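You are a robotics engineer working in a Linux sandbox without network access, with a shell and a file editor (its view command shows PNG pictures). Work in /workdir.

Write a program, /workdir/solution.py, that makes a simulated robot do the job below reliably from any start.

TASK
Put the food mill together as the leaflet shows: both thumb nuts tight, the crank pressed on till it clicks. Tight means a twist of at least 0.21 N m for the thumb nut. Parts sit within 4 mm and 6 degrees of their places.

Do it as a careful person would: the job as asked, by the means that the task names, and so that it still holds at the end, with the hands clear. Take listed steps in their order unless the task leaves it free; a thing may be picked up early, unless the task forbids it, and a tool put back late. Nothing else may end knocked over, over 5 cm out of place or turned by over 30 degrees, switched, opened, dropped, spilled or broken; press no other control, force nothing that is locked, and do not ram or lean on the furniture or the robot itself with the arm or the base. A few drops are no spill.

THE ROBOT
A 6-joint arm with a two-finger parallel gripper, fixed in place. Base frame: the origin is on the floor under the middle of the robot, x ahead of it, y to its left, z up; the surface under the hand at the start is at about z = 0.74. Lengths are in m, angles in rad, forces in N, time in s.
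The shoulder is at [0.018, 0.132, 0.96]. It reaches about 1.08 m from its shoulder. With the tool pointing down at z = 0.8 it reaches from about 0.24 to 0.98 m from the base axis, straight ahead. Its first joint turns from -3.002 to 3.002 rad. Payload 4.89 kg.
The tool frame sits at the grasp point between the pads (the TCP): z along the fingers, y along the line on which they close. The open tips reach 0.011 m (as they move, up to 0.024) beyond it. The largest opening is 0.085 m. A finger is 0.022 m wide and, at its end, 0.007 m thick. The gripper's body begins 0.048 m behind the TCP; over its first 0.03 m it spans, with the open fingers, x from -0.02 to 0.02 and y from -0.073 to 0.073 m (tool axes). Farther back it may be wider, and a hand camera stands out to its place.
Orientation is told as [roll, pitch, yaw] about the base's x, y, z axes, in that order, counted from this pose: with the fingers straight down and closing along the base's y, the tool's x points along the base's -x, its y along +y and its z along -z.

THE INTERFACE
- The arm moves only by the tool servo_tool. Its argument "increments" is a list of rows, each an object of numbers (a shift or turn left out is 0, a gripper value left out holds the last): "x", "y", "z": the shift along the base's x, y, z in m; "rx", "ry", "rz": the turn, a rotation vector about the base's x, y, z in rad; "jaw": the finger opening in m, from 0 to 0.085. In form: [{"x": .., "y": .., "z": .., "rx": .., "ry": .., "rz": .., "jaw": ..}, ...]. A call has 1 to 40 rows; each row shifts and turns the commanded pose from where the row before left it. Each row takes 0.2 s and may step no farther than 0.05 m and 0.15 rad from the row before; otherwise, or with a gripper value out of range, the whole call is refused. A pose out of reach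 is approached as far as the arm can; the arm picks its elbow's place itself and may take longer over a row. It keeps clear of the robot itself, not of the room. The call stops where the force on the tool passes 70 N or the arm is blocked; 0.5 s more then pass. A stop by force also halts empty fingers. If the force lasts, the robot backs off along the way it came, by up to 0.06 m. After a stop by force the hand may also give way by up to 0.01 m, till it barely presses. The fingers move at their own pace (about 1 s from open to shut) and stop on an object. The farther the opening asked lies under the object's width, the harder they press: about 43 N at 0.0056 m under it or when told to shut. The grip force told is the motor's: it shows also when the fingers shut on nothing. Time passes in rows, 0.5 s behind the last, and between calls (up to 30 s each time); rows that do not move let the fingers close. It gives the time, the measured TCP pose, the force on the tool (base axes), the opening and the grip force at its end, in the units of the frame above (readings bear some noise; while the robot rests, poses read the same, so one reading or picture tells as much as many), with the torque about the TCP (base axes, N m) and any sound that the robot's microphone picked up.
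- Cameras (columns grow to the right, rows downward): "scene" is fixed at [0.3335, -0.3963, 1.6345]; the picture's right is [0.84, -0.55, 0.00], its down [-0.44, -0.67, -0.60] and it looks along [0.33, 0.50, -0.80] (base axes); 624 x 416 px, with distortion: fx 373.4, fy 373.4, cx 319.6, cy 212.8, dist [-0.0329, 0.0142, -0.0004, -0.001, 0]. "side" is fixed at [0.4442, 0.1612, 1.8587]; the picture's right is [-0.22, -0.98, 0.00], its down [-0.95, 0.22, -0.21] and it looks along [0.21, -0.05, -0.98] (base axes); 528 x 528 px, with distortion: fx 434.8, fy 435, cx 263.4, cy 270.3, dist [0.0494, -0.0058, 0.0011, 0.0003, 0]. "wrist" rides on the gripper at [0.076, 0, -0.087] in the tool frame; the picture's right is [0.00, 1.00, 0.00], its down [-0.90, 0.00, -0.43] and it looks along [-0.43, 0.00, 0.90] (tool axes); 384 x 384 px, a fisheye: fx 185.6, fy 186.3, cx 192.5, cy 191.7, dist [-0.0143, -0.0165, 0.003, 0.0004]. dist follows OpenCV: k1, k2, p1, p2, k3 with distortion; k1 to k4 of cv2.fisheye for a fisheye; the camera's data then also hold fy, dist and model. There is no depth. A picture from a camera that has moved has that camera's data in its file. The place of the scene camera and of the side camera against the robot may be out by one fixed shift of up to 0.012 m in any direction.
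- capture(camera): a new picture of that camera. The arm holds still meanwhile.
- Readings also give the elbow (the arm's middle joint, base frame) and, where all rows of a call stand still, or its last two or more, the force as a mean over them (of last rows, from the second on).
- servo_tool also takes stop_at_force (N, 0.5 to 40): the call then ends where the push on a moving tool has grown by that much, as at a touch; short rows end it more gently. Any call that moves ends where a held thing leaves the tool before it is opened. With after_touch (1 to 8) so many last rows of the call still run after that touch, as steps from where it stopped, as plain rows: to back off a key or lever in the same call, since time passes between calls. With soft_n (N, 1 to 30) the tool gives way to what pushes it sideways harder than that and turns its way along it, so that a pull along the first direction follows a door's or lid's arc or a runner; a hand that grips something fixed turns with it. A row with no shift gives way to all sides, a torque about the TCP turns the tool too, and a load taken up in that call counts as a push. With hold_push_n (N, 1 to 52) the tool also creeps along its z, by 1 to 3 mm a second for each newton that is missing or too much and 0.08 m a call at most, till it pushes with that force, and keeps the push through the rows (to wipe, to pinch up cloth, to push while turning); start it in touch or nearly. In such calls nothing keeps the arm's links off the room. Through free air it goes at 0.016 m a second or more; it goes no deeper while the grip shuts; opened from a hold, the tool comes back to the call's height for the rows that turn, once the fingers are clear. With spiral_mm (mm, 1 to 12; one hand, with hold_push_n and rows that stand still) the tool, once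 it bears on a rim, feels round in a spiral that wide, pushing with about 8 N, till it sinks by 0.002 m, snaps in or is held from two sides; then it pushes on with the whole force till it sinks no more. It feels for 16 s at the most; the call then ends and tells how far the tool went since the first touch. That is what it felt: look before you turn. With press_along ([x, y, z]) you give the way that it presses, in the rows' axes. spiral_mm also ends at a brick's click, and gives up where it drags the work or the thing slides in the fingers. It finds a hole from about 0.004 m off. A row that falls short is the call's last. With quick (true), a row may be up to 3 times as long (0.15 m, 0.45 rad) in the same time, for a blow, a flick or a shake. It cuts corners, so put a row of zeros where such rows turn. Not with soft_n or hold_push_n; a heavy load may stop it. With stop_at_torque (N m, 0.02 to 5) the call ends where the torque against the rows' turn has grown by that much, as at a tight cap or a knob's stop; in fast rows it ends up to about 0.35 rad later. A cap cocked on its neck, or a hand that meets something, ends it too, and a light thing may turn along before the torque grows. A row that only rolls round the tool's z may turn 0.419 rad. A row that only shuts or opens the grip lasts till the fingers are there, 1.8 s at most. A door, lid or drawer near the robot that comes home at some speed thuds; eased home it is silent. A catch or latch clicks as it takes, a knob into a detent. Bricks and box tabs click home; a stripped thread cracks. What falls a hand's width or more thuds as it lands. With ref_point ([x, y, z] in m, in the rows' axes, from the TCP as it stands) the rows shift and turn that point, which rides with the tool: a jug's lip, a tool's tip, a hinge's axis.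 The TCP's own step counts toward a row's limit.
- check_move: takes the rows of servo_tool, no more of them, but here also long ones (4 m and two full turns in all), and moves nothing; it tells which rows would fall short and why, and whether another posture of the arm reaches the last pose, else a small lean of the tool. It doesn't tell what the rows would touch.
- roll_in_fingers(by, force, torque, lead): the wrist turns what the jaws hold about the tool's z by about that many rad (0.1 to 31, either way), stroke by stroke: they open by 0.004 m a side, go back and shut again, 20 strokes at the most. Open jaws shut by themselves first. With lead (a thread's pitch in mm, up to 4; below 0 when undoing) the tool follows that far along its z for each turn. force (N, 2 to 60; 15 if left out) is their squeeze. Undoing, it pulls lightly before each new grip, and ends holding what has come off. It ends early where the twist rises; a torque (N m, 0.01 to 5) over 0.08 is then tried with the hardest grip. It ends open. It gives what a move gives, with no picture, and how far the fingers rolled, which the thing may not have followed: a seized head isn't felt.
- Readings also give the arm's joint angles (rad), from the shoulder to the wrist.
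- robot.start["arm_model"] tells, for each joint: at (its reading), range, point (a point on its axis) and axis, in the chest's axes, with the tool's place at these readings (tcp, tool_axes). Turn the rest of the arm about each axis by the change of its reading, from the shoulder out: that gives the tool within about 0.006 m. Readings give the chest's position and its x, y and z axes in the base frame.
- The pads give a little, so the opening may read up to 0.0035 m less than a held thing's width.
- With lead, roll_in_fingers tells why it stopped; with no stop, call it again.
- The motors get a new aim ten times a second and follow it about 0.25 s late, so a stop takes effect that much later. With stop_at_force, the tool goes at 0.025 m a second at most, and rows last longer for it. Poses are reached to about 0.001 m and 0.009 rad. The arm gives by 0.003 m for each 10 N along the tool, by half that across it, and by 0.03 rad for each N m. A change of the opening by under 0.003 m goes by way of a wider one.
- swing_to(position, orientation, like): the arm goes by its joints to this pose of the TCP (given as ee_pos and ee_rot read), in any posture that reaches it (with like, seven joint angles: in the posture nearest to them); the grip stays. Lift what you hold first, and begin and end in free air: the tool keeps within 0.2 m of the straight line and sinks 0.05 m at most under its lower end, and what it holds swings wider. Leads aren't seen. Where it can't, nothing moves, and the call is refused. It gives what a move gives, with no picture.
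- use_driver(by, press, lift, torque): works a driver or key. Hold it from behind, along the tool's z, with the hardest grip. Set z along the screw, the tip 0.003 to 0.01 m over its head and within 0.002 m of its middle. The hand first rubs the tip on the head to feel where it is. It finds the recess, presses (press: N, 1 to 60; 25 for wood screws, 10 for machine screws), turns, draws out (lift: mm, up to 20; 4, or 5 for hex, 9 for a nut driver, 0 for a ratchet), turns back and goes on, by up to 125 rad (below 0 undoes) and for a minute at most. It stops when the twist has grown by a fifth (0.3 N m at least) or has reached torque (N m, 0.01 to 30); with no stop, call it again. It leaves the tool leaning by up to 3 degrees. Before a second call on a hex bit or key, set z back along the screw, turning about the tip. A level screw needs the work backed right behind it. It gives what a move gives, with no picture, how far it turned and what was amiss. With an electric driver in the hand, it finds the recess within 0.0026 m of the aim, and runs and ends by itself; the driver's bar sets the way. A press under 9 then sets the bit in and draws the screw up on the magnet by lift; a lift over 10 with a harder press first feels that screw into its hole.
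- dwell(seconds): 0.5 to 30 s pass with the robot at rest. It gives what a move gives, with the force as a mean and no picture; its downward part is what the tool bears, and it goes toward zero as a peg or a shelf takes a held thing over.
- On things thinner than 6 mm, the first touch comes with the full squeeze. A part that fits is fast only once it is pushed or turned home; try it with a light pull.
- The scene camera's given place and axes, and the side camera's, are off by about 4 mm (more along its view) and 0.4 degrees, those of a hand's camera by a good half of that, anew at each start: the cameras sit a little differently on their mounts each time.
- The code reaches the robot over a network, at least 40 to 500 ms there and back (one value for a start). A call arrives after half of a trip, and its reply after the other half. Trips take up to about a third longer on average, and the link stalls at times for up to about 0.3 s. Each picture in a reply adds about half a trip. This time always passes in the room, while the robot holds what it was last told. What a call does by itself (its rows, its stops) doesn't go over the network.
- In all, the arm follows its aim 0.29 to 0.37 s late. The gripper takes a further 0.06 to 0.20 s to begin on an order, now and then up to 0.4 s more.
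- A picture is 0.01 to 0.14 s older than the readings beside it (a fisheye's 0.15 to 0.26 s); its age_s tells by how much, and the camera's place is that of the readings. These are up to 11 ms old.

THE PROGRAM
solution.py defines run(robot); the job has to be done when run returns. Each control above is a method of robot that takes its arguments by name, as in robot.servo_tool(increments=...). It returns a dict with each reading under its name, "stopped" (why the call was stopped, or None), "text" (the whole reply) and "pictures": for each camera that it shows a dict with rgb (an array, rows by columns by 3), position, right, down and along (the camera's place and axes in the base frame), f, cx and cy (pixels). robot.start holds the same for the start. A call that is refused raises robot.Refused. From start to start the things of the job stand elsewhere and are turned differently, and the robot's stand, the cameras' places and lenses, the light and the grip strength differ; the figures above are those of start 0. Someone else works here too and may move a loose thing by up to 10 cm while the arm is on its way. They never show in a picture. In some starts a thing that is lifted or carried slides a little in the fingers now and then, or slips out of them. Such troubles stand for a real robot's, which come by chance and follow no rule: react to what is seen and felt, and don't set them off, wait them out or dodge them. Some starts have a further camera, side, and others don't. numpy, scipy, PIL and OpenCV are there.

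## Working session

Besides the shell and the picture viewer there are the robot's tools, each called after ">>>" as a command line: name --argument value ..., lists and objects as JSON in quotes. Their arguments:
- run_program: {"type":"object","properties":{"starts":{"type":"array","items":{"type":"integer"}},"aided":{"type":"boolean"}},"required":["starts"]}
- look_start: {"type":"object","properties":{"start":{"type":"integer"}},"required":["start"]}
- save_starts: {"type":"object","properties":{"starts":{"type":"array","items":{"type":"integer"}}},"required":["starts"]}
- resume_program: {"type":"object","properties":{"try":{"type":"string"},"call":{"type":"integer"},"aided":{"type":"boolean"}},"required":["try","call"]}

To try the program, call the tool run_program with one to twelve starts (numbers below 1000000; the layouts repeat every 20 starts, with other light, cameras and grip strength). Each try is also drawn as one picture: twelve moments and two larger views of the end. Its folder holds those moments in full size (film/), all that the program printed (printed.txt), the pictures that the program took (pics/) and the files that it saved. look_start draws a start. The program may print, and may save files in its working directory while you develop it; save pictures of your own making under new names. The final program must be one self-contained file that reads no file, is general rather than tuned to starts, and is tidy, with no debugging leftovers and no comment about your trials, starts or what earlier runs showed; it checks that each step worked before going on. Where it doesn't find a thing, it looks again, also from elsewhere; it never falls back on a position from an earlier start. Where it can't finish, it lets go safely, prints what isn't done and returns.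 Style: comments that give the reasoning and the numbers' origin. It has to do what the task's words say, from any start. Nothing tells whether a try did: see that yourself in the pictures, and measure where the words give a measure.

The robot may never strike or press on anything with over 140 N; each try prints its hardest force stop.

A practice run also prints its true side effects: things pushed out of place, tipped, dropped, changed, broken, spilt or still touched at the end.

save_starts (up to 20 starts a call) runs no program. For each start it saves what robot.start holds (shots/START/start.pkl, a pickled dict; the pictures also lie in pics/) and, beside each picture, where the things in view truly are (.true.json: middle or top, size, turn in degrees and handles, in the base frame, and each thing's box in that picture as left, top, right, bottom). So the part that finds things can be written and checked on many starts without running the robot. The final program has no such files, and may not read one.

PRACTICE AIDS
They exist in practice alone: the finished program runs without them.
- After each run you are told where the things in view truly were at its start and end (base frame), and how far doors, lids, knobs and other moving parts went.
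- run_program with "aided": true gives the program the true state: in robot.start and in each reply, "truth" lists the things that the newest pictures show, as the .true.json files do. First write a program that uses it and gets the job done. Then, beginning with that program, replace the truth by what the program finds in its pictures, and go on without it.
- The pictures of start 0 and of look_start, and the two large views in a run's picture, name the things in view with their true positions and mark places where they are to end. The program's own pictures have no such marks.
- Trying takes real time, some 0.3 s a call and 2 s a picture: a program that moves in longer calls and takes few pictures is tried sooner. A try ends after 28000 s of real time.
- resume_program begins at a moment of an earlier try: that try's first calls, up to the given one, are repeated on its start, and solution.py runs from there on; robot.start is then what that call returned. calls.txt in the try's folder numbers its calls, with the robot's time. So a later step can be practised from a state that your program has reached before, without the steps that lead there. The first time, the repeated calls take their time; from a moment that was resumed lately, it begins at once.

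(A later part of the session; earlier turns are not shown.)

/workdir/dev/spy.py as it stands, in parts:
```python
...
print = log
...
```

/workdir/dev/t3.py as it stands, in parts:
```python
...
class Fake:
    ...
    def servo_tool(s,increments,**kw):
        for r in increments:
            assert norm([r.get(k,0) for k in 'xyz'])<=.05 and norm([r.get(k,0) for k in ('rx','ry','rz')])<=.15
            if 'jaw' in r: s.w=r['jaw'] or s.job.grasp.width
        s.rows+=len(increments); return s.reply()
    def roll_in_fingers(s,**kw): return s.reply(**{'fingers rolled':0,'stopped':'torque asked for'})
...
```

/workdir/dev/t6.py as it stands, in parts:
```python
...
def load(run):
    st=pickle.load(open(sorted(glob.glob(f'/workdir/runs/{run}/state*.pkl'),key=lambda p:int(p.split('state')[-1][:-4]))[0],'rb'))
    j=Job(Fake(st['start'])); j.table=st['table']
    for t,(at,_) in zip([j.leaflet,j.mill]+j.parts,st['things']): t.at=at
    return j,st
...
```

```bash
cd /workdir && cp solution.py old/solution_dev_c.py && cat > solution.py <<'EOF'
import numpy as np
def run(robot):
    def rd(tag, d):
        ts = [d['ft_torque'][2]] + [robot.servo_tool(increments=[{'z':0.0}])['ft_torque'][2] for _ in range(3)]
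        print(tag, 'yaw %.3f' % d['ee_rot'][2], 'T %.3f' % np.mean(ts), 'w', d['grip_width'], d['grasp_force'], d.get('mean force'), d['stopped'], [l for l in d['text'].splitlines() if l.startswith('heard')])
    d = robot.servo_tool(increments=[{'jaw':0.0},{'z':0.0},{'z':0.0}]); rd('grip', d)
    for k in range(26):
        d = robot.servo_tool(increments=[{'rz':-0.02 if k<8 else -0.05},{'z':0.0},{'z':0.0}]); rd(k, d)
EOF
grep -n '#35[3-7] ' runs/022_start53/log.txt | cut -c1-250; sed -n 353,358p runs/022_start53/calls.txt; grep ' roll_ ' runs/022_start51/log.txt | tail -5 | cut -c1-400
```

```text
522:#353 servo {'stop_at_force': 5, 'n': 3, 'd': [-1.6, 0.2, 2.7]} 869.2 [0.6216, 0.0645, 0.9125] F [-0.2, -0.1, 0.4] [0.01, 0.13, -0.18] T [-0.01, 0.0, 0.03] w 0.0416 0.1 
523:#354 roll_ {'by': 12.566370614359172, 'force': 15, 'torque': 0.3, 'lead': 1.25} 921.3 [0.6229, 0.0641, 0.9113] F [0.1, -0.4, 0.8] [-0.02, 0.08, 0.17] T [-0.03, 0.01, -0.04] w 0.0416 0.1 fingers rolled: 12.566 | strokes: 6
524:#355 servo {'stop_at_force': 5, 'n': 3, 'd': [-1.5, 0.3, 1.8]} 922.5 [0.6213, 0.0644, 0.9135] F [0.7, 0.7, 0.4] [0.21, 0.45, 0.02] T [0.0, 0.0, -0.07] w 0.0416 0.0 
525:#356 roll_ {'by': 12.566370614359172, 'force': 15, 'torque': 0.3, 'lead': 1.25} 935.2 [0.6216, 0.0654, 0.9137] F [0.6, 0.2, -0.9] [0.08, -0.11, -0.11] T [-0.03, -0.01, -0.02] w 0.0416 0.0 fingers rolled: 0.157 | strokes: 2 | stopped: the twist at
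526:#357 servo {'n': 2, 'd': [0.0, 0.0, 40.0]} 936.3 [0.6212, 0.0655, 0.9538] F [0.5, -0.1, -0.7]  T [-0.03, -0.01, -0.03] w 0.0416 0.0 
353 869.2 s servo_tool
354 921.3 s roll_in_fingers
355 922.5 s servo_tool
356 935.2 s roll_in_fingers
357 936.3 s servo_tool
358 938.8 s servo_tool
#352 roll_ {'by': 12.566370614359172, 'force': 15, 'torque': 0.3, 'lead': 1.25} 978.4 [0.5629, 0.1133, 0.9131] F [0.0, -0.8, 0.1] [-0.01, -0.04, 0.1] T [0.0, 0.02, 0.01] w 0.0404 0.0 fingers rolled: 0.314 | strokes: 2 | stopped: the twist at the wrist rose to the torque asked for
#354 roll_ {'by': 12.566370614359172, 'force': 15, 'torque': 0.3, 'lead': 1.25} 995.2 [0.5632, 0.1128, 0.9141] F [-0.2, 0.4, 0.1] [0.02, 0.09, 0.03] T [0.0, -0.02, -0.03] w 0.0412 0.0 fingers rolled: 0.593 | strokes: 2 | stopped: the twist at the wrist rose to the torque asked for
#356 roll_ {'by': 12.566370614359172, 'force': 15, 'torque': 0.3, 'lead': 1.25} 1013.0 [0.5618, 0.1155, 0.914] F [-0.1, 0.4, -0.7] [0.08, 0.03, -0.03] T [0.02, -0.02, 0.01] w 0.0405 0.0 fingers rolled: 0.716 | strokes: 2 | stopped: the twist at the wrist rose to the torque asked for
#358 roll_ {'by': 12.566370614359172, 'force': 15, 'torque': 0.3, 'lead': 1.25} 1044.3 [0.5621, 0.1131, 0.9138] F [0.0, 0.2, 0.0] [0.03, 0.14, 0.04] T [0.0, -0.02, -0.02] w 0.0405 0.1 fingers rolled: 3.142 | strokes: 4 | stopped: the twist at the wrist rose to the torque asked for
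#360 roll_ {'by': 12.566370614359172, 'force': 15, 'torque': 0.3, 'lead': 1.25} 1058.6 [0.5624, 0.1128, 0.9127] F [0.5, -0.1, 0.0] [0.04, -0.07, 0.0] T [0.02, 0.03, 0.0] w 0.0389 0.1 fingers rolled: 0.0 | strokes: 2 | stopped: the twist at the wrist rose to the torque asked for
```

>>> resume_program --try "022_start53" --call 356

```text
start 53: the program ran to its end; ended at 1038 s after 108 calls; force stops 0; side effects: mill nut is still touched; picture: runs/023_start53/film.png
truly, at the start (base frame, m): mill stand middle [0.705, 0.027, 0.823], turned 156.0 degrees; pulp bowl middle [0.538, 0.355, 0.776], turned 2.0 degrees; mill hopper middle [0.719, 0.377, 0.782], turned 80.0 degrees; sieve disc middle [0.52, -0.173, 0.759], turned -8.0 degrees; mill rotor middle [0.5, 0.075, 0.789], turned -158.0 degrees; bridge bar middle [0.8, -0.26, 0.769], turned -90.0 degrees; thumb nut middle [0.905, -0.271, 0.756], turned 147.0 degrees; thumb nut middle [0.649, -0.417, 0.748], turned -104.0 degrees; mill crank middle [0.504, -0.278, 0.767], turned 178.0 degrees; mill parts board middle [0.675, -0.26, 0.754], turned -90.0 degrees
truly, at the end (base frame, m): mill stand middle [0.705, 0.027, 0.823], turned 156.0 degrees; pulp bowl middle [0.705, 0.027, 0.78], turned -26.0 degrees; mill hopper middle [0.704, 0.028, 0.842], turned -24.0 degrees; sieve disc middle [0.705, 0.028, 0.823], turned 31.0 degrees; mill rotor middle [0.705, 0.028, 0.868], turned -165.0 degrees; bridge bar middle [0.705, 0.028, 0.88], turned -24.0 degrees; thumb nut middle [0.623, 0.064, 0.893], turned 120.0 degrees; thumb nut middle [0.787, -0.01, 0.893], turned -35.0 degrees; mill crank middle [0.504, -0.278, 0.767], turned 178.0 degrees; bowl board middle [0.673, 0.36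, 0.745], turned -91.0 degrees; food mill leaflet middle [0.97, 0.045, 0.873], turned -90.0 degrees; mill parts board middle [0.675, -0.26, 0.754], turned -90.0 degrees
grip yaw -0.733 T -0.033 w 0.0275 35.0 [-0.11, 0.0, 0.24] None []
0 yaw -0.747 T 0.053 w 0.0275 34.6 [0.02, 0.03, 0.5] None []
1 yaw -0.766 T 0.073 w 0.0275 35.1 [-0.05, 0.16, 0.47] None []
2 yaw -0.787 T 0.045 w 0.0275 34.0 [-0.26, -0.28, 0.3] None []
3 yaw -0.808 T 0.047 w 0.0275 34.8 [-0.08, -0.18, 0.31] None []
4 yaw -0.829 T 0.028 w 0.0272 34.6 [0.03, -0.44, 0.39] None []
5 yaw -0.850 T -0.015 w 0.0272 35.2 [-2.11, -2.62, 0.15] None []
6 yaw -0.871 T -0.023 w 0.0272 34.8 [-0.05, -0.45, 0.01] None []
7 yaw -0.890 T -0.068 w 0.0267 34.2 [-0.2, 0.04, -3.39] None []
8 yaw -0.941 T -0.092 w 0.0265 35.2 [-0.16, 0.14, -0.67] None []
9 yaw -0.988 T -0.005 w 0.0258 34.9 [0.07, 0.11, -0.03] None []
10 yaw -1.040 T 0.070 w 0.0258 34.4 [0.21, 0.29, -0.29] None []
11 yaw -1.082 T 0.163 w 0.0258 34.3 [0.44, -0.21, -0.36] None []
12 yaw -1.136 T 0.155 w 0.0255 35.1 [-0.15, -0.41, -0.57] None []
13 yaw -1.185 T 0.173 w 0.0258 34.5 [0.33, -0.38, -0.4] None []
14 yaw -1.236 T 0.205 w 0.0258 34.8 [0.04, -0.17, 0.25] None []
15 yaw -1.283 T 0.245 w 0.0258 35.0 [2.72, 1.95, -0.05] None []
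16 yaw -1.330 T 0.277 w 0.0258 34.7 [2.64, 2.18, -0.22] None []
17 yaw -1.377 T 0.328 w 0.0258 34.6 [2.22, 2.16, 0.32] None []
18 yaw -1.428 T 0.380 w 0.0262 34.4 [2.7, 2.36, 0.34] None []
19 yaw -1.475 T 0.435 w 0.0262 34.9 [3.25, 3.04, -0.03] None []
20 yaw -1.523 T 0.280 w 0.0265 34.6 [2.62, 1.73, 0.33] None []
21 yaw -1.579 T 0.292 w 0.0273 35.0 [3.36, 0.14, 0.4] None []
22 yaw -1.628 T 0.318 w 0.0273 34.8 [3.34, -0.57, 0.28] None []
23 yaw -1.677 T 0.263 w 0.0276 35.0 [5.84, 1.2, 0.26] None []
24 yaw -1.729 T 0.258 w 0.0276 34.4 [7.47, 1.29, -0.55] None []
25 yaw -1.780 T 0.215 w 0.0278 34.7 [9.29, 1.95, 0.21] None []
```

```bash
cd /workdir && cat > solution.py <<'EOF'
import numpy as np
def run(robot):
    def rd(tag, d):
        ts = [d['ft_torque'][2]] + [robot.servo_tool(increments=[{'z':0.0}])['ft_torque'][2] for _ in range(3)]
        c = robot.capture(camera='wrist')
        nuts = [t for t in c['truth'] if 'nut' in str(t.get('name', t))]
        if tag == 'open': print(nuts)
        nuts = [t for t in nuts if np.hypot(*(np.array(t['middle'][:2]) - d['ee_pos'][:2])) < 0.02]
        print(tag, 'yaw %.1f' % np.degrees(d['ee_rot'][2]), 'T %.3f' % np.mean(ts), 'w', d['grip_width'], d['grasp_force'], d.get('mean force'), d['stopped'], [l for l in d['text'].splitlines() if l.startswith('heard')], [[v for k, v in t.items() if 'turn' in k] for t in nuts])
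    d = robot.servo_tool(increments=[{'z':0.0},{'z':0.0}]); rd('open', d)
    d = robot.servo_tool(increments=[{'jaw':0.0},{'z':0.0},{'z':0.0}]); rd('grip', d)
    for k in range(22):
        d = robot.servo_tool(increments=[{'rz':-0.05},{'z':0.0},{'z':0.0}]); rd(k, d)
EOF
python3 -c "
import json,glob
print(json.load(open(sorted(glob.glob('/workdir/shots/*/pics/*.true.json'))[0])))" | cut -c1-600
```

```text
{'time_s': 0.0, 'things': [{'name': 'mill stand', 'centre': [0.605, 0.195, 0.823], 'size': [0.23, 0.15, 0.166], 'yaw': 13.0, 'tilt': 0, 'foot_top_z': [0.74, 0.906], 'box': [240, 162, 332, 257]}, {'name': 'pulp bowl', 'centre': [0.578, 0.412, 0.776], 'size': [0.124, 0.124, 0.053], 'yaw': 54.0, 'tilt': 0, 'foot_top_z': [0.75, 0.803], 'box': [222, 148, 263, 183]}, {'name': 'mill hopper', 'centre': [0.778, 0.493, 0.782], 'size': [0.21, 0.135, 0.065], 'yaw': -88.0, 'tilt': 0, 'foot_top_z': [0.75, 0.815], 'box': [264, 103, 306, 146]}, {'name': 'sieve disc', 'centre': [0.573, 0.012, 0.759], 'size': [
```

```bash
cd /workdir && sed -i "s/t\['middle'\]/t['centre']/; s/if 'turn' in k/if k in ('yaw', 'centre')/" solution.py && cat solution.py | head -12
```

```text
import numpy as np
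def run(robot):
    def rd(tag, d):
        ts = [d['ft_torque'][2]] + [robot.servo_tool(increments=[{'z':0.0}])['ft_torque'][2] for _ in range(3)]
        c = robot.capture(camera='wrist')
        nuts = [t for t in c['truth'] if 'nut' in str(t.get('name', t))]
        if tag == 'open': print(nuts)
        nuts = [t for t in nuts if np.hypot(*(np.array(t['centre'][:2]) - d['ee_pos'][:2])) < 0.02]
        print(tag, 'yaw %.1f' % np.degrees(d['ee_rot'][2]), 'T %.3f' % np.mean(ts), 'w', d['grip_width'], d['grasp_force'], d.get('mean force'), d['stopped'], [l for l in d['text'].splitlines() if l.startswith('heard')], [[v for k, v in t.items() if k in ('yaw', 'centre')] for t in nuts])
    d = robot.servo_tool(increments=[{'z':0.0},{'z':0.0}]); rd('open', d)
    d = robot.servo_tool(increments=[{'jaw':0.0},{'z':0.0},{'z':0.0}]); rd('grip', d)
    for k in range(22):
```

>>> resume_program --try "022_start53" --call 356 --aided true

```text
start 53: the program ran to its end; ended at 1031 s after 120 calls; force stops 0; side effects: mill nut is still touched; picture: runs/024_start53/film.png
truly, at the start (base frame, m): mill stand middle [0.705, 0.027, 0.823], turned 156.0 degrees; pulp bowl middle [0.538, 0.355, 0.776], turned 2.0 degrees; mill hopper middle [0.719, 0.377, 0.782], turned 80.0 degrees; sieve disc middle [0.52, -0.173, 0.759], turned -8.0 degrees; mill rotor middle [0.5, 0.075, 0.789], turned -158.0 degrees; bridge bar middle [0.8, -0.26, 0.769], turned -90.0 degrees; thumb nut middle [0.905, -0.271, 0.756], turned 147.0 degrees; thumb nut middle [0.649, -0.417, 0.748], turned -104.0 degrees; mill crank middle [0.504, -0.278, 0.767], turned 178.0 degrees; mill parts board middle [0.675, -0.26, 0.754], turned -90.0 degrees
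truly, at the end (base frame, m): mill stand middle [0.705, 0.027, 0.823], turned 156.0 degrees; pulp bowl middle [0.705, 0.027, 0.78], turned -26.0 degrees; mill hopper middle [0.704, 0.028, 0.842], turned -24.0 degrees; sieve disc middle [0.705, 0.028, 0.823], turned 31.0 degrees; mill rotor middle [0.705, 0.028, 0.868], turned -165.0 degrees; bridge bar middle [0.705, 0.028, 0.88], turned -24.0 degrees; thumb nut middle [0.623, 0.064, 0.893], turned 119.0 degrees; thumb nut middle [0.787, -0.01, 0.893], turned -35.0 degrees; mill crank middle [0.504, -0.278, 0.767], turned 178.0 degrees; bowl board middle [0.673, 0.36, 0.745], turned -91.0 degrees; food mill leaflet middle [0.97, 0.045, 0.873], turned -90.0 degrees; mill parts board middle [0.675, -0.26, 0.754], turned -90.0 degrees
017], 'yaw': 144.0, 'tilt': 0, 'foot_top_z': [0.885, 0.902]}, {'name': 'thumb nut', 'centre': [0.787, -0.01, 0.893], 'size': [0.028, 0.028, 0.017], 'yaw': -35.0, 'tilt': 0, 'foot_top_z': [0.885, 0.902]}]
open yaw -42.0 T -0.013 w 0.0416 0.0 [-0.12, 0.07, -0.21] None [] [[[0.623, 0.064, 0.893], 144.0]]
grip yaw -42.0 T -0.058 w 0.0278 34.6 [0.25, -0.03, 0.51] None [] [[[0.623, 0.064, 0.893], 144.0]]
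0 yaw -44.4 T 0.080 w 0.0278 35.1 [-0.16, 0.1, 0.08] None [] [[[0.623, 0.064, 0.893], 144.0]]
1 yaw -47.5 T 0.020 w 0.0268 34.9 [-0.16, 0.01, 0.25] None [] [[[0.623, 0.064, 0.893], 144.0]]
2 yaw -50.4 T -0.060 w 0.0268 34.7 [-0.23, 0.16, 0.12] None [] [[[0.623, 0.064, 0.893], 144.0]]
3 yaw -53.3 T -0.128 w 0.0265 35.0 [0.35, 0.61, 0.36] None [] [[[0.623, 0.064, 0.893], 145.0]]
4 yaw -56.1 T 0.065 w 0.0262 34.7 [0.13, 0.54, 0.44] None [] [[[0.623, 0.064, 0.893], 145.0]]
5 yaw -58.7 T 0.060 w 0.0262 34.9 [0.2, 0.12, 0.03] None [] [[[0.623, 0.064, 0.893], 143.0]]
6 yaw -61.8 T 0.075 w 0.0262 35.0 [0.12, -0.18, -0.05] None [] [[[0.623, 0.064, 0.893], 140.0]]
7 yaw -64.3 T 0.135 w 0.0262 34.9 [-0.09, -0.35, 0.18] None [] [[[0.623, 0.064, 0.893], 138.0]]
8 yaw -67.3 T 0.143 w 0.0259 35.3 [-0.14, 0.1, 0.65] None [] [[[0.623, 0.064, 0.893], 135.0]]
9 yaw -70.2 T 0.227 w 0.0259 34.6 [0.53, -0.37, 0.22] None [] [[[0.623, 0.064, 0.893], 133.0]]
10 yaw -73.2 T 0.193 w 0.0259 34.4 [0.14, -0.42, -1.18] None [] [[[0.623, 0.064, 0.893], 130.0]]
11 yaw -75.7 T 0.275 w 0.0259 34.4 [4.25, -0.01, -2.62] None [] [[[0.623, 0.064, 0.893], 128.0]]
12 yaw -78.4 T 0.335 w 0.0259 35.0 [6.13, 0.07, -2.18] None [] [[[0.623, 0.064, 0.893], 126.0]]
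13 yaw -81.0 T 0.337 w 0.0261 34.8 [3.57, 1.86, -0.27] None [] [[[0.623, 0.064, 0.893], 124.0]]
14 yaw -83.8 T 0.383 w 0.0261 34.7 [3.34, 1.85, 0.44] None [] [[[0.623, 0.064, 0.893], 121.0]]
15 yaw -86.8 T 0.330 w 0.0267 34.6 [4.04, 2.14, -0.32] None [] [[[0.623, 0.064, 0.893], 121.0]]
16 yaw -89.8 T 0.333 w 0.0267 34.8 [5.81, 3.75, 0.31] None [] [[[0.623, 0.064, 0.893], 120.0]]
17 yaw -92.7 T 0.315 w 0.0273 34.6 [5.28, 0.81, -0.06] None [] [[[0.623, 0.064, 0.893], 120.0]]
18 yaw -95.5 T 0.267 w 0.0273 34.6 [4.53, 2.06, 0.03] None [] [[[0.623, 0.064, 0.893], 119.0]]
19 yaw -98.3 T 0.295 w 0.0273 34.5 [4.66, 0.42, 0.04] None [] [[[0.623, 0.064, 0.893], 119.0]]
20 yaw -101.4 T 0.250 w 0.0279 35.0 [5.69, 0.76, 0.04] None [] [[[0.623, 0.064, 0.893], 119.0]]
21 yaw -104.3 T 0.207 w 0.0279 35.0 [6.18, 1.15, 0.02] None [] [[[0.623, 0.064, 0.893], 119.0]]
```

```bash
cd /workdir && for d in runs/02[12]_*; do echo -n "$d "; grep "'jaw': 0.0}" $d/log.txt | sed -E 's/.* w ([0-9.]+) ([0-9.]+).*/\1:\2/' | awk -F: '$1>0.024 && $1<0.029 {printf "%s ", $2}'; echo; done
cat > solution.py <<'EOF'
import numpy as np
def run(robot):
    def rd(tag, d):
        ts = [d['ft_torque'][2]] + [robot.servo_tool(increments=[{'z':0.0}])['ft_torque'][2] for _ in range(5)]
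        c = robot.capture(camera='wrist')
        nuts = [t for t in c['truth'] if 'nut' in str(t.get('name', t))]
        nuts = [t for t in nuts if np.hypot(*(np.array(t['centre'][:2]) - d['ee_pos'][:2])) < 0.02]
        print(tag, 'yaw %.1f' % np.degrees(d['ee_rot'][2]), 'T %.3f sd %.3f' % (np.mean(ts), np.std(ts, ddof=1)), 'w', d['grip_width'], d.get('mean force'), d['stopped'], [l for l in d['text'].splitlines() if l.startswith('heard')], [t['yaw'] for t in nuts])
    for k in range(2):
        d = robot.roll_in_fingers(by=12.5, force=15, lead=1.25); print(d['time_s'], d['fingers rolled']); rd('rolled', d)
    d = robot.servo_tool(increments=[{'jaw':0.0},{'z':0.0},{'z':0.0}]); rd('grip', d)
    for k in range(22):
        f = d['mean force']
        d = robot.servo_tool(increments=[{'rz':-0.05, 'x': f[0]*1e-4, 'y': f[1]*1e-4},{'z':0.0},{'z':0.0}]); rd(k, d)
    d = robot.servo_tool(increments=[{'jaw':0.04},{'z':0.0},{'z':0.0}]); rd('open', d)
    d = robot.dwell(seconds=20); rd('later', d)
EOF
```

```text
runs/021_start42 44.4 45.2 45.4 
runs/021_start47 24.1 23.5 24.0 
runs/022_start40 25.2 25.4 25.5 
runs/022_start41 38.1 38.3 37.8 37.6 
runs/022_start43 23.4 23.4 22.9 22.3 
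runs/022_start44 37.0 36.9 36.6 
runs/022_start46 28.3 28.9 28.9 
runs/022_start48 26.9 26.1 27.0 
runs/022_start50 22.5 22.2 23.2 22.6 
runs/022_start51 24.0 23.9 24.2 
runs/022_start52 23.8 23.8 24.0 
runs/022_start53 35.2 35.1 34.6 
runs/022_start56 36.0 35.5 36.3 
runs/022_start57 33.8 33.3 33.6 33.9 33.7 
```

>>> resume_program --try "022_start53" --call 355 --aided true

```text
start 53: the program ran to its end; ended at 1153 s after 189 calls; force stops 0; side effects: none; picture: runs/025_start53/film.png
truly, at the start (base frame, m): mill stand middle [0.705, 0.027, 0.823], turned 156.0 degrees; pulp bowl middle [0.538, 0.355, 0.776], turned 2.0 degrees; mill hopper middle [0.719, 0.377, 0.782], turned 80.0 degrees; sieve disc middle [0.52, -0.173, 0.759], turned -8.0 degrees; mill rotor middle [0.5, 0.075, 0.789], turned -158.0 degrees; bridge bar middle [0.8, -0.26, 0.769], turned -90.0 degrees; thumb nut middle [0.905, -0.271, 0.756], turned 147.0 degrees; thumb nut middle [0.649, -0.417, 0.748], turned -104.0 degrees; mill crank middle [0.504, -0.278, 0.767], turned 178.0 degrees; mill parts board middle [0.675, -0.26, 0.754], turned -90.0 degrees
truly, at the end (base frame, m): mill stand middle [0.705, 0.027, 0.823], turned 156.0 degrees; pulp bowl middle [0.705, 0.027, 0.78], turned -26.0 degrees; mill hopper middle [0.704, 0.028, 0.842], turned -24.0 degrees; sieve disc middle [0.705, 0.028, 0.823], turned 31.0 degrees; mill rotor middle [0.705, 0.028, 0.868], turned -165.0 degrees; bridge bar middle [0.705, 0.028, 0.88], turned -24.0 degrees; thumb nut middle [0.623, 0.064, 0.893], turned 116.0 degrees; thumb nut middle [0.787, -0.01, 0.893], turned -35.0 degrees; mill crank middle [0.504, -0.278, 0.767], turned 178.0 degrees; bowl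 board middle [0.673, 0.36, 0.745], turned -91.0 degrees; food mill leaflet middle [0.97, 0.045, 0.873], turned -90.0 degrees; mill parts board middle [0.675, -0.26, 0.754], turned -90.0 degrees
951.0 0.489
rolled yaw 7.1 T -0.003 sd 0.018 w 0.0416 [0.11, -0.01, -0.03] it turns too hard, or the strokes slip, at about 0.47 N m [] [133.0]
986.3 0.873
rolled yaw 135.3 T 0.010 sd 0.011 w 0.0412 [0.07, 0.16, 0.28] it turns too hard, or the strokes slip, at about 0.55 N m [] [124.0]
grip yaw 135.4 T 0.092 sd 0.036 w 0.0273 [0.11, -0.16, 0.24] None [] [124.0]
0 yaw 133.1 T 0.198 sd 0.116 w 0.0274 [-0.37, -0.24, 0.28] None [] [124.0]
1 yaw 130.3 T 0.147 sd 0.157 w 0.0274 [-0.39, -0.37, 0.23] None [] [124.0]
2 yaw 127.3 T 0.143 sd 0.098 w 0.0281 [-0.01, -0.15, 0.64] None [] [123.0]
3 yaw 124.4 T 0.153 sd 0.140 w 0.0281 [0.09, -0.26, 0.12] None [] [123.0]
4 yaw 121.2 T 0.100 sd 0.065 w 0.0281 [-3.09, -0.96, 0.62] None [] [123.0]
5 yaw 118.6 T 0.028 sd 0.112 w 0.0281 [-0.29, -1.16, 0.45] None [] [123.0]
6 yaw 115.7 T 0.018 sd 0.044 w 0.0277 [-0.29, 0.08, 0.3] None [] [123.0]
7 yaw 112.6 T 0.038 sd 0.097 w 0.0277 [0.05, 0.18, 0.25] None [] [123.0]
8 yaw 109.7 T -0.080 sd 0.113 w 0.0271 [2.47, 2.02, -0.04] None [] [123.0]
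9 yaw 106.8 T -0.095 sd 0.052 w 0.0268 [0.84, 0.44, -0.29] None [] [124.0]
10 yaw 103.9 T -0.088 sd 0.088 w 0.0265 [-2.15, -1.98, 0.43] None [] [124.0]
11 yaw 101.7 T 0.180 sd 0.099 w 0.0259 [-2.34, -2.45, 0.37] None [] [124.0]
12 yaw 98.9 T 0.277 sd 0.080 w 0.0257 [0.0, 0.4, -0.11] None [] [123.0]
13 yaw 96.3 T 0.340 sd 0.157 w 0.0262 [-0.33, -0.33, 0.73] None [] [121.0]
14 yaw 93.3 T 0.357 sd 0.140 w 0.0262 [-0.31, -0.76, 0.41] None [] [118.0]
15 yaw 90.5 T 0.312 sd 0.101 w 0.0269 [0.61, 3.11, 0.15] None [] [118.0]
16 yaw 87.1 T 0.255 sd 0.080 w 0.0269 [-0.08, 0.09, -0.43] None [] [117.0]
17 yaw 84.6 T 0.268 sd 0.095 w 0.0275 [-0.07, -0.13, -0.8] None [] [117.0]
18 yaw 81.5 T 0.237 sd 0.133 w 0.0278 [-1.64, 1.36, -0.58] None [] [117.0]
19 yaw 78.5 T 0.208 sd 0.077 w 0.0278 [-1.69, -0.62, 0.07] None [] [116.0]
20 yaw 75.6 T 0.170 sd 0.062 w 0.0279 [1.77, 1.77, 0.22] None [] [116.0]
21 yaw 72.7 T 0.082 sd 0.072 w 0.0279 [0.1, -0.18, 0.26] None [] [116.0]
open yaw 72.2 T 0.015 sd 0.025 w 0.0409 [-0.19, -0.28, 0.0] None [] [116.0]
later yaw 72.2 T -0.005 sd 0.019 w 0.0409 [0.0, -0.02, 0.04] None [] [116.0]
```

```bash
cd /workdir && for r in 022_start43 022_start50 021_start42; do grep ' roll_ ' runs/$r/log.txt | sed -E 's/\{.*\}//; s/F \[.*fingers/ fingers/' | cut -c1-90; echo; done
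cat > solution.py <<'EOF'
import numpy as np
def run(robot):
    def nut(d):
        c = robot.capture(camera='wrist')
        return [t['yaw'] for t in c['truth'] if 'nut' in t['name'] and np.hypot(*(np.array(t['centre'][:2]) - d['ee_pos'][:2])) < 0.02]
    def rd(tag, d, n=6):
        ts = [robot.servo_tool(increments=[{'z':0.0}])['ft_torque'][2] for _ in range(n)]
        us = [robot.dwell(seconds=1)['ft_torque'][2] for _ in range(3)]
        print(tag, 'yaw %.1f' % np.degrees(d['ee_rot'][2]), d['ft_torque'][2], 'T %.3f sd %.3f' % (np.mean(ts), np.std(ts, ddof=1)), us, 'w', d['grip_width'], d['grasp_force'], d['stopped'], [l for l in d['text'].splitlines() if l.startswith('heard')], nut(d))
    d = robot.servo_tool(increments=[{'z':0.0},{'z':0.0}]); rd('open', d); print(d['ee_pos'], d['joint angles'])
    d = robot.servo_tool(increments=[{'rz':0.3}]*3+[{'z':0.0},{'z':0.0}])
    d = robot.servo_tool(increments=[{'jaw':0.0},{'z':0.0},{'z':0.0}]); rd('grip', d)
    for k in range(16):
        f = d['mean force']
        d = robot.servo_tool(increments=[{'rz':-0.06, 'x': f[0]*1e-4, 'y': f[1]*1e-4},{'z':0.0},{'z':0.0}]); rd(k, d)
    back = 0.96
    for speed in (0.04, 0.04, 0.14, 0.14, 0.4, 0.4):
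        robot.servo_tool(increments=[{'jaw':0.04},{'z':0.0}]+[{'rz':back/5}]*5+[{'z':0.0},{'z':0.0},{'jaw':0.0},{'z':0.0}])
        n = round(1.4/speed); back = n*speed
        d = robot.servo_tool(increments=[{'rz':-speed}]*n+[{'z':0.0},{'z':0.0}]); print(speed, nut(d), d['mean force'], [l for l in d['text'].splitlines() if l.startswith('heard')])
    d = robot.servo_tool(increments=[{'jaw':0.04},{'z':0.0},{'z':0.0}]); rd('open', d)
EOF
```

```text
#232 roll_  507.8 [0.6664, 0.2403, 0.9102]  fingers rolled: 12.566 | strokes: 6
#234 roll_  560.9 [0.6667, 0.2403, 0.9103]  fingers rolled: 12.566 | strokes: 6
#236 roll_  614.5 [0.6668, 0.2402, 0.9103]  fingers rolled: 12.566 | strokes: 6
#238 roll_  629.1 [0.6661, 0.24, 0.9133]  fingers rolled: 0.332 | strokes: 2 | stopped: th
#240 roll_  643.2 [0.6658, 0.2398, 0.9131]  fingers rolled: 0.017 | strokes: 2 | stopped: 
#301 roll_  810.9 [0.7016, 0.0632, 0.9135]  fingers rolled: 12.566 | strokes: 6
#303 roll_  863.9 [0.7014, 0.0635, 0.9128]  fingers rolled: 12.566 | strokes: 6
#305 roll_  916.6 [0.7015, 0.0634, 0.9113]  fingers rolled: 12.566 | strokes: 6
#307 roll_  930.8 [0.7011, 0.0635, 0.9125]  fingers rolled: 0.157 | strokes: 2 | stopped: 

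#223 roll_  488.6 [0.7437, -0.0517, 0.9111]  fingers rolled: 12.566 | strokes: 6
#225 roll_  542.3 [0.7428, -0.0512, 0.9113]  fingers rolled: 12.566 | strokes: 6
#227 roll_  596.1 [0.7431, -0.0514, 0.91]  fingers rolled: 12.566 | strokes: 6
#229 roll_  611.4 [0.743, -0.0513, 0.9133]  fingers rolled: 0.332 | strokes: 2 | stopped: 
#231 roll_  628.5 [0.7431, -0.0519, 0.9127]  fingers rolled: 0.593 | strokes: 2 | stopped:
#233 roll_  643.5 [0.7433, -0.0516, 0.9128]  fingers rolled: 0.0 | strokes: 2 | stopped: t
#293 roll_  797.2 [0.5733, 0.0086, 0.9128]  fingers rolled: 12.566 | strokes: 6
#295 roll_  850.9 [0.5733, 0.0086, 0.9105]  fingers rolled: 12.566 | strokes: 6
#297 roll_  904.8 [0.5734, 0.0083, 0.9112]  fingers rolled: 12.566 | strokes: 6
#299 roll_  921.0 [0.5732, 0.0085, 0.9133]  fingers rolled: 0.908 | strokes: 2 | stopped: 
#301 roll_  934.7 [0.5732, 0.0085, 0.9134]  fingers rolled: 0.017 | strokes: 2 | stopped: 

#219 roll_  549.1 [0.6275, -0.0372, 0.9115]  fingers rolled: 12.566 | strokes: 6
#221 roll_  605.1 [0.6269, -0.0368, 0.9107]  fingers rolled: 12.566 | strokes: 6
#223 roll_  660.3 [0.6276, -0.0373, 0.9125]  fingers rolled: 12.566 | strokes: 6
#225 roll_  676.0 [0.6258, -0.0365, 0.9127]  fingers rolled: 0.14 | strokes: 2 | stopped: 
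#269 roll_  814.6 [0.5013, -0.1663, 0.9123]  fingers rolled: 12.566 | strokes: 6
#271 roll_  872.0 [0.501, -0.1659, 0.911]  fingers rolled: 12.566 | strokes: 6
#273 roll_  929.4 [0.5016, -0.1665, 0.9117]  fingers rolled: 12.566 | strokes: 6
#275 roll_  945.1 [0.5014, -0.1662, 0.9129]  fingers rolled: 0.14 | strokes: 2 | stopped: 
```

>>> resume_program --try "022_start43" --call 306 --aided true

```text
start 43: the program ran to its end; ended at 1202 s after 228 calls; force stops 0; side effects: none; picture: runs/026_start43/film.png
truly, at the start (base frame, m): mill stand middle [0.684, 0.152, 0.823], turned 101.0 degrees; pulp bowl middle [0.414, 0.332, 0.771], turned 145.0 degrees; mill hopper middle [0.755, 0.497, 0.782], turned 161.0 degrees; sieve disc middle [0.503, 0.116, 0.749], turned -155.0 degrees; mill rotor middle [0.644, -0.084, 0.804], turned 180.0 degrees; bridge bar middle [0.749, -0.16, 0.769], turned -90.0 degrees; thumb nut middle [0.677, 0.007, 0.753], turned -175.0 degrees; thumb nut middle [0.678, -0.267, 0.758], turned 24.0 degrees; mill crank middle [0.584, -0.008, 0.762], turned -177.0 degrees; food mill leaflet middle [0.913, 0.144, 0.873], turned -90.0 degrees; mill parts board middle [0.624, -0.159, 0.754], turned -90.0 degrees; bowl board middle [0.615, 0.457, 0.745], turned -90.0 degrees
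truly, at the end (base frame, m): mill stand middle [0.684, 0.151, 0.823], turned 101.0 degrees; pulp bowl middle [0.683, 0.151, 0.78], turned 50.0 degrees; mill hopper middle [0.683, 0.152, 0.842], turned 101.0 degrees; sieve disc middle [0.683, 0.151, 0.823], turned -134.0 degrees; mill rotor middle [0.683, 0.151, 0.868], turned -160.0 degrees; bridge bar middle [0.684, 0.152, 0.88], turned -79.0 degrees; thumb nut middle [0.701, 0.063, 0.893], turned 179.0 degrees; thumb nut middle [0.667, 0.24, 0.893], turned 103.0 degrees; mill crank middle [0.584, -0.008, 0.762], turned -177.0 degrees; food mill leaflet middle [0.913, 0.144, 0.873], turned -90.0 degrees; mill parts board middle [0.624, -0.159, 0.754], turned -90.0 degrees; long white dish middle [0.845, -0.23, 0.748], turned -90.0 degrees; bowl board middle [0.615, 0.457, 0.745], turned -90.0 degrees
open yaw 6.0 0.04 T -0.015 sd 0.029 [0.03, 0.02, -0.01] w 0.0411 0.0 None [] [-144.0]
[0.7008, 0.0629, 0.9127] [-0.112, 0.454, 0.0, 1.616, 2.066, 1.571, -0.216]
grip yaw 57.5 0.02 T 0.027 sd 0.014 [0.07, 0.02, 0.05] w 0.0258 23.0 None [] [-144.0]
0 yaw 54.0 0.07 T 0.035 sd 0.024 [0.04, 0.07, 0.06] w 0.0258 23.2 None [] [-148.0]
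1 yaw 50.8 0.08 T 0.042 sd 0.023 [0.01, -0.02, 0.05] w 0.0258 22.5 None [] [-151.0]
2 yaw 47.4 0.05 T 0.067 sd 0.045 [-0.01, 0.12, 0.03] w 0.0258 22.5 None [] [-155.0]
3 yaw 43.9 0.21 T 0.052 sd 0.050 [0.06, -0.04, 0.02] w 0.0258 22.5 None [] [-158.0]
4 yaw 40.6 0.2 T 0.100 sd 0.076 [-0.02, 0.13, 0.08] w 0.0258 22.4 None [] [-161.0]
5 yaw 37.2 0.21 T 0.117 sd 0.066 [0.02, 0.14, 0.03] w 0.0258 22.5 None [] [-164.0]
6 yaw 33.9 0.37 T 0.165 sd 0.072 [0.0, 0.07, 0.23] w 0.0258 22.9 None [] [-168.0]
7 yaw 30.5 0.41 T 0.215 sd 0.067 [0.25, 0.03, 0.11] w 0.0258 22.8 None [] [-171.0]
8 yaw 27.0 0.35 T 0.195 sd 0.080 [0.25, 0.22, 0.2] w 0.0258 23.0 None [] [-174.0]
9 yaw 23.5 0.24 T 0.183 sd 0.084 [0.21, 0.26, 0.17] w 0.0264 23.0 None [] [-176.0]
10 yaw 20.3 0.32 T 0.213 sd 0.083 [0.1, 0.21, 0.14] w 0.0268 23.0 None [] [-177.0]
11 yaw 16.6 0.24 T 0.182 sd 0.054 [0.21, 0.1, 0.21] w 0.0272 23.2 None [] [-177.0]
12 yaw 13.3 0.23 T 0.193 sd 0.028 [0.18, 0.14, 0.07] w 0.0272 22.6 None [] [-177.0]
13 yaw 9.7 0.23 T 0.122 sd 0.080 [0.16, 0.17, 0.05] w 0.0272 22.6 None [] [-178.0]
14 yaw 6.1 0.2 T 0.062 sd 0.067 [-0.05, 0.06, -0.03] w 0.0279 22.2 None [] [-178.0]
15 yaw 2.6 0.18 T 0.078 sd 0.051 [-0.02, -0.04, 0.07] w 0.0279 22.7 None [] [-178.0]
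0.04 [-179.0] [1.31, 2.98, 0.37] []
0.04 [-179.0] [1.37, 2.23, 0.24] []
0.14 [-180.0] [-1.17, 2.26, 0.46] []
0.14 [-180.0] [-1.96, 2.71, 0.26] []
0.4 [179.0] [-1.09, 0.21, 0.15] []
0.4 [179.0] [0.32, -0.27, 0.47] []
open yaw -11.2 0.01 T -0.012 sd 0.025 [0.0, 0.03, 0.01] w 0.0408 0.1 None [] [179.0]
```

```bash
cd /workdir && cat > solution.py <<'EOF'
import numpy as np
def run(robot):
    def nut(d):
        c = robot.capture(camera='wrist')
        return [t['yaw'] for t in c['truth'] if 'nut' in t['name'] and np.hypot(*(np.array(t['centre'][:2]) - d['ee_pos'][:2])) < 0.02]
    heard = lambda d: [l for l in d['text'].splitlines() if l.startswith('heard')]
    d = robot.servo_tool(increments=[{'rz':0.3}]*3+[{'z':0.0},{'z':0.0}])
    for stroke in range(2):
        d = robot.servo_tool(increments=[{'jaw':0.0},{'z':0.0},{'z':0.0}]); print('grip', d['grasp_force'], nut(d))
        for k in range(10):
            ts = []
            for j in range(5):
                f = d['wrist_force']
                d = robot.servo_tool(increments=[{'rz':-0.03, 'x': f[0]*5e-5, 'y': f[1]*5e-5}]); ts.append(d['ft_torque'][2])
            print(d['time_s'], ts, '%.2f' % np.mean(ts), d['grip_width'], nut(d), d['wrist_force'], *heard(d))
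        robot.servo_tool(increments=[{'jaw':0.04},{'z':0.0}]+[{'rz':0.3}]*5+[{'z':0.0},{'z':0.0}])
    for speed in (0.14, 0.14, 0.35, 0.35):
        robot.servo_tool(increments=[{'jaw':0.0},{'z':0.0}])
        d = robot.servo_tool(increments=[{'rz':-speed}]*round(1.4/speed)+[{'z':0.0},{'z':0.0}]); print(speed, nut(d), d['mean force'], heard(d))
        robot.servo_tool(increments=[{'jaw':0.04},{'z':0.0}]+[{'rz':0.28}]*5+[{'z':0.0},{'z':0.0}])
EOF
```

```text
(no output)
```

>>> resume_program --try "022_start43" --call 306 --aided true

```text
start 43: the program ran to its end; ended at 1060 s after 143 calls; force stops 0; side effects: none; picture: runs/027_start43/film.png
truly, at the start (base frame, m): mill stand middle [0.684, 0.152, 0.823], turned 101.0 degrees; pulp bowl middle [0.414, 0.332, 0.771], turned 145.0 degrees; mill hopper middle [0.755, 0.497, 0.782], turned 161.0 degrees; sieve disc middle [0.503, 0.116, 0.749], turned -155.0 degrees; mill rotor middle [0.644, -0.084, 0.804], turned 180.0 degrees; bridge bar middle [0.749, -0.16, 0.769], turned -90.0 degrees; thumb nut middle [0.677, 0.007, 0.753], turned -175.0 degrees; thumb nut middle [0.678, -0.267, 0.758], turned 24.0 degrees; mill crank middle [0.584, -0.008, 0.762], turned -177.0 degrees; food mill leaflet middle [0.913, 0.144, 0.873], turned -90.0 degrees; mill parts board middle [0.624, -0.159, 0.754], turned -90.0 degrees; bowl board middle [0.615, 0.457, 0.745], turned -90.0 degrees
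truly, at the end (base frame, m): mill stand middle [0.684, 0.152, 0.823], turned 101.0 degrees; pulp bowl middle [0.683, 0.151, 0.78], turned 50.0 degrees; mill hopper middle [0.683, 0.152, 0.842], turned 101.0 degrees; sieve disc middle [0.683, 0.151, 0.823], turned -133.0 degrees; mill rotor middle [0.683, 0.152, 0.868], turned -160.0 degrees; bridge bar middle [0.684, 0.152, 0.88], turned -79.0 degrees; thumb nut middle [0.701, 0.063, 0.893], turned 180.0 degrees; thumb nut middle [0.666, 0.24, 0.893], turned 103.0 degrees; mill crank middle [0.584, -0.008, 0.762], turned -177.0 degrees; food mill leaflet middle [0.913, 0.144, 0.873], turned -90.0 degrees; mill parts board middle [0.624, -0.159, 0.754], turned -90.0 degrees; long white dish middle [0.845, -0.23, 0.748], turned -90.0 degrees; bowl board middle [0.615, 0.457, 0.745], turned -90.0 degrees
grip 22.8 [-144.0]
926.3 [0.14, 0.09, 0.13, 0.14, 0.09] 0.12 0.0262 [-152.0] [-1.3, 0.0, 1.8]
931.2 [0.11, 0.13, 0.21, 0.3, 0.22] 0.19 0.0262 [-160.0] [1.1, -0.7, -0.6]
936.1 [0.21, 0.37, 0.25, 0.34, 0.39] 0.31 0.0266 [-168.0] [-1.1, 0.5, 2.5]
941.1 [0.44, 0.36, 0.39, 0.38, 0.4] 0.39 0.027 [-170.0] [-0.1, 0.8, 0.6]
946.0 [0.33, 0.37, 0.37, 0.34, 0.33] 0.35 0.0278 [-172.0] [-0.7, 0.2, 0.0]
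950.9 [0.27, 0.25, 0.2, 0.18, 0.2] 0.22 0.0281 [-172.0] [-1.9, -1.1, 0.9]
955.8 [0.2, 0.23, 0.17, 0.14, 0.15] 0.18 0.0277 [-172.0] [-1.4, 0.5, 0.8]
961.6 [0.13, 0.1, 0.01, 0.05, 0.01] 0.06 0.0263 [-172.0] [2.4, 1.3, -0.4]
966.5 [0.07, 0.23, 0.38, 0.51, 0.5] 0.34 0.0263 [-174.0] [-1.6, 0.0, 0.5]
972.3 [0.45, 0.23, 0.42, 0.31, 0.42] 0.37 0.0271 [-175.0] [-0.7, 0.2, -0.5]
grip 23.0 [-175.0]
982.1 [0.28, 0.29, 0.26, 0.3, 0.29] 0.28 0.0279 [-176.0] [-0.2, 0.2, 1.3]
987.0 [0.26, 0.25, 0.2, 0.19, 0.14] 0.21 0.0273 [-176.0] [0.1, -0.6, 0.0]
991.9 [0.18, 0.12, 0.12, 0.13, 0.04] 0.12 0.0263 [-176.0] [0.0, -0.2, -0.1]
997.7 [0.02, 0.16, 0.28, 0.17, 0.45] 0.22 0.0262 [-177.0] [-0.1, 0.4, 0.0]
1002.6 [0.48, 0.42, 0.36, 0.37, 0.39] 0.40 0.0272 [-178.0] [0.7, 0.7, 0.1]
1007.5 [0.37, 0.35, 0.33, 0.35, 0.27] 0.33 0.0281 [-178.0] [0.2, 1.2, -0.3]
1013.2 [0.28, 0.24, 0.22, 0.17, 0.2] 0.22 0.0281 [-179.0] [-0.1, 0.1, 0.7]
1018.1 [0.14, 0.16, 0.12, 0.07, 0.1] 0.12 0.0272 [-179.0] [0.0, 0.5, -0.4]
1023.0 [0.05, 0.09, 0.02, -0.04, 0.23] 0.07 0.0261 [-179.0] [0.5, -0.5, 0.7]
1027.8 [0.35, 0.45, 0.47, 0.46, 0.41] 0.43 0.0268 [-180.0] [0.1, 0.1, 2.5]
0.14 [-180.0] [0.78, -0.65, 0.41] []
0.14 [180.0] [-0.81, -0.62, 0.45] []
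0.35 [180.0] [-0.21, -0.69, 0.47] []
0.35 [180.0] [-0.01, -0.51, 0.55] []
```

>>> resume_program --try "021_start42" --call 224 --aided true

```text
start 42: the program ran to its end; ended at 853 s after 143 calls; force stops 0; side effects: none; picture: runs/028_start42/film.png
truly, at the start (base frame, m): mill stand middle [0.565, -0.102, 0.823], turned 46.0 degrees; pulp bowl middle [0.598, 0.226, 0.776], turned 38.0 degrees; mill hopper middle [0.811, 0.232, 0.782], turned 4.0 degrees; sieve disc middle [0.538, -0.306, 0.756], turned -93.0 degrees; mill rotor middle [0.839, -0.155, 0.789], turned 114.0 degrees; bridge bar middle [0.85, -0.41, 0.769], turned -90.0 degrees; thumb nut middle [0.744, -0.214, 0.748], turned 141.0 degrees; thumb nut middle [0.674, -0.301, 0.758], turned -92.0 degrees; mill crank middle [0.55, -0.442, 0.767], turned 165.0 degrees
truly, at the end (base frame, m): mill stand middle [0.564, -0.102, 0.823], turned 46.0 degrees; pulp bowl middle [0.565, -0.101, 0.78], turned 52.0 degrees; mill hopper middle [0.564, -0.102, 0.842], turned 46.0 degrees; sieve disc middle [0.564, -0.102, 0.823], turned -70.0 degrees; mill rotor middle [0.564, -0.102, 0.868], turned 106.0 degrees; bridge bar middle [0.564, -0.102, 0.88], turned 46.0 degrees; thumb nut middle [0.744, -0.214, 0.748], turned 141.0 degrees; thumb nut middle [0.627, -0.037, 0.893], turned -106.0 degrees; mill crank middle [0.55, -0.442, 0.767], turned 165.0 degrees; bowl board middle [0.695, 0.195, 0.745], turned -92.0 degrees; food mill leaflet middle [1.02, -0.105, 0.873], turned -90.0 degrees; mill parts board middle [0.725, -0.41, 0.754], turned -90.0 degrees
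grip 45.2 [-54.0]
673.2 [0.06, 0.17, 0.14, 0.17, 0.17] 0.14 0.027 [-63.0] [-0.5, -0.5, 0.4]
680.1 [0.18, 0.17, 0.14, 0.18, 0.3] 0.19 0.027 [-71.0] [-0.2, 1.1, 0.6]
687.0 [0.32, 0.26, 0.32, 0.39, 0.36] 0.33 0.027 [-79.0] [2.0, -0.6, 0.0]
694.1 [0.29, 0.42, 0.27, 0.55, 0.36] 0.38 0.0275 [-86.0] [-1.3, 0.3, 1.0]
701.9 [0.6, 0.57, 0.19, 0.58, 0.51] 0.49 0.0275 [-89.0] [0.7, -0.1, 0.6]
708.8 [0.41, 0.4, 0.42, 0.34, 0.29] 0.37 0.0279 [-91.0] [1.3, 2.2, 0.1]
715.8 [0.33, 0.25, 0.23, 0.14, 0.14] 0.22 0.0273 [-91.0] [-1.1, 0.7, -0.9]
722.7 [0.1, 0.07, 0.02, -0.08, 0.05] 0.03 0.0263 [-91.0] [-0.7, 1.0, -0.4]
730.5 [0.21, 0.42, 0.64, 0.67, 0.66] 0.52 0.026 [-94.0] [1.3, -0.6, 3.1]
737.5 [0.64, 0.65, 0.69, 0.81, 0.73] 0.70 0.0267 [-98.0] [0.3, 0.7, 0.2]
grip 45.1 [-99.0]
750.5 [0.58, 0.53, 0.53, 0.54, 0.53] 0.54 0.0281 [-100.0] [-0.9, 0.2, 0.1]
757.4 [0.42, 0.38, 0.41, 0.4, 0.39] 0.40 0.0281 [-101.0] [0.3, -0.7, -0.7]
764.3 [0.35, 0.25, 0.17, 0.19, 0.18] 0.23 0.027 [-101.0] [0.4, -0.1, 0.6]
771.2 [0.11, 0.08, 0.04, -0.13, 0.15] 0.05 0.0261 [-101.0] [1.7, -0.4, 0.0]
778.1 [0.33, 0.57, 0.64, 0.71, 0.88] 0.63 0.0263 [-102.0] [-0.4, 0.0, -1.2]
785.0 [0.73, 0.65, 0.57, 0.7, 0.59] 0.65 0.0273 [-104.0] [1.6, 2.0, -0.6]
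792.8 [0.59, 0.6, 0.51, 0.49, 0.42] 0.52 0.0279 [-105.0] [0.4, -0.2, 0.2]
799.7 [0.4, 0.4, 0.37, 0.34, 0.29] 0.36 0.0279 [-106.0] [0.6, -0.4, 1.2]
807.5 [0.24, 0.21, 0.19, 0.11, -0.03] 0.14 0.0274 [-106.0] [0.9, 0.3, 0.1]
814.4 [0.07, -0.08, -0.05, 0.17, 0.38] 0.10 0.0259 [-105.0] [0.6, -0.2, 0.3]
0.14 [-106.0] [-0.15, -0.65, 0.58] []
0.14 [-106.0] [0.2, -0.36, 0.33] []
0.35 [-106.0] [-0.17, -0.39, 0.16] []
0.35 [-106.0] [0.06, -0.64, 0.52] []
```

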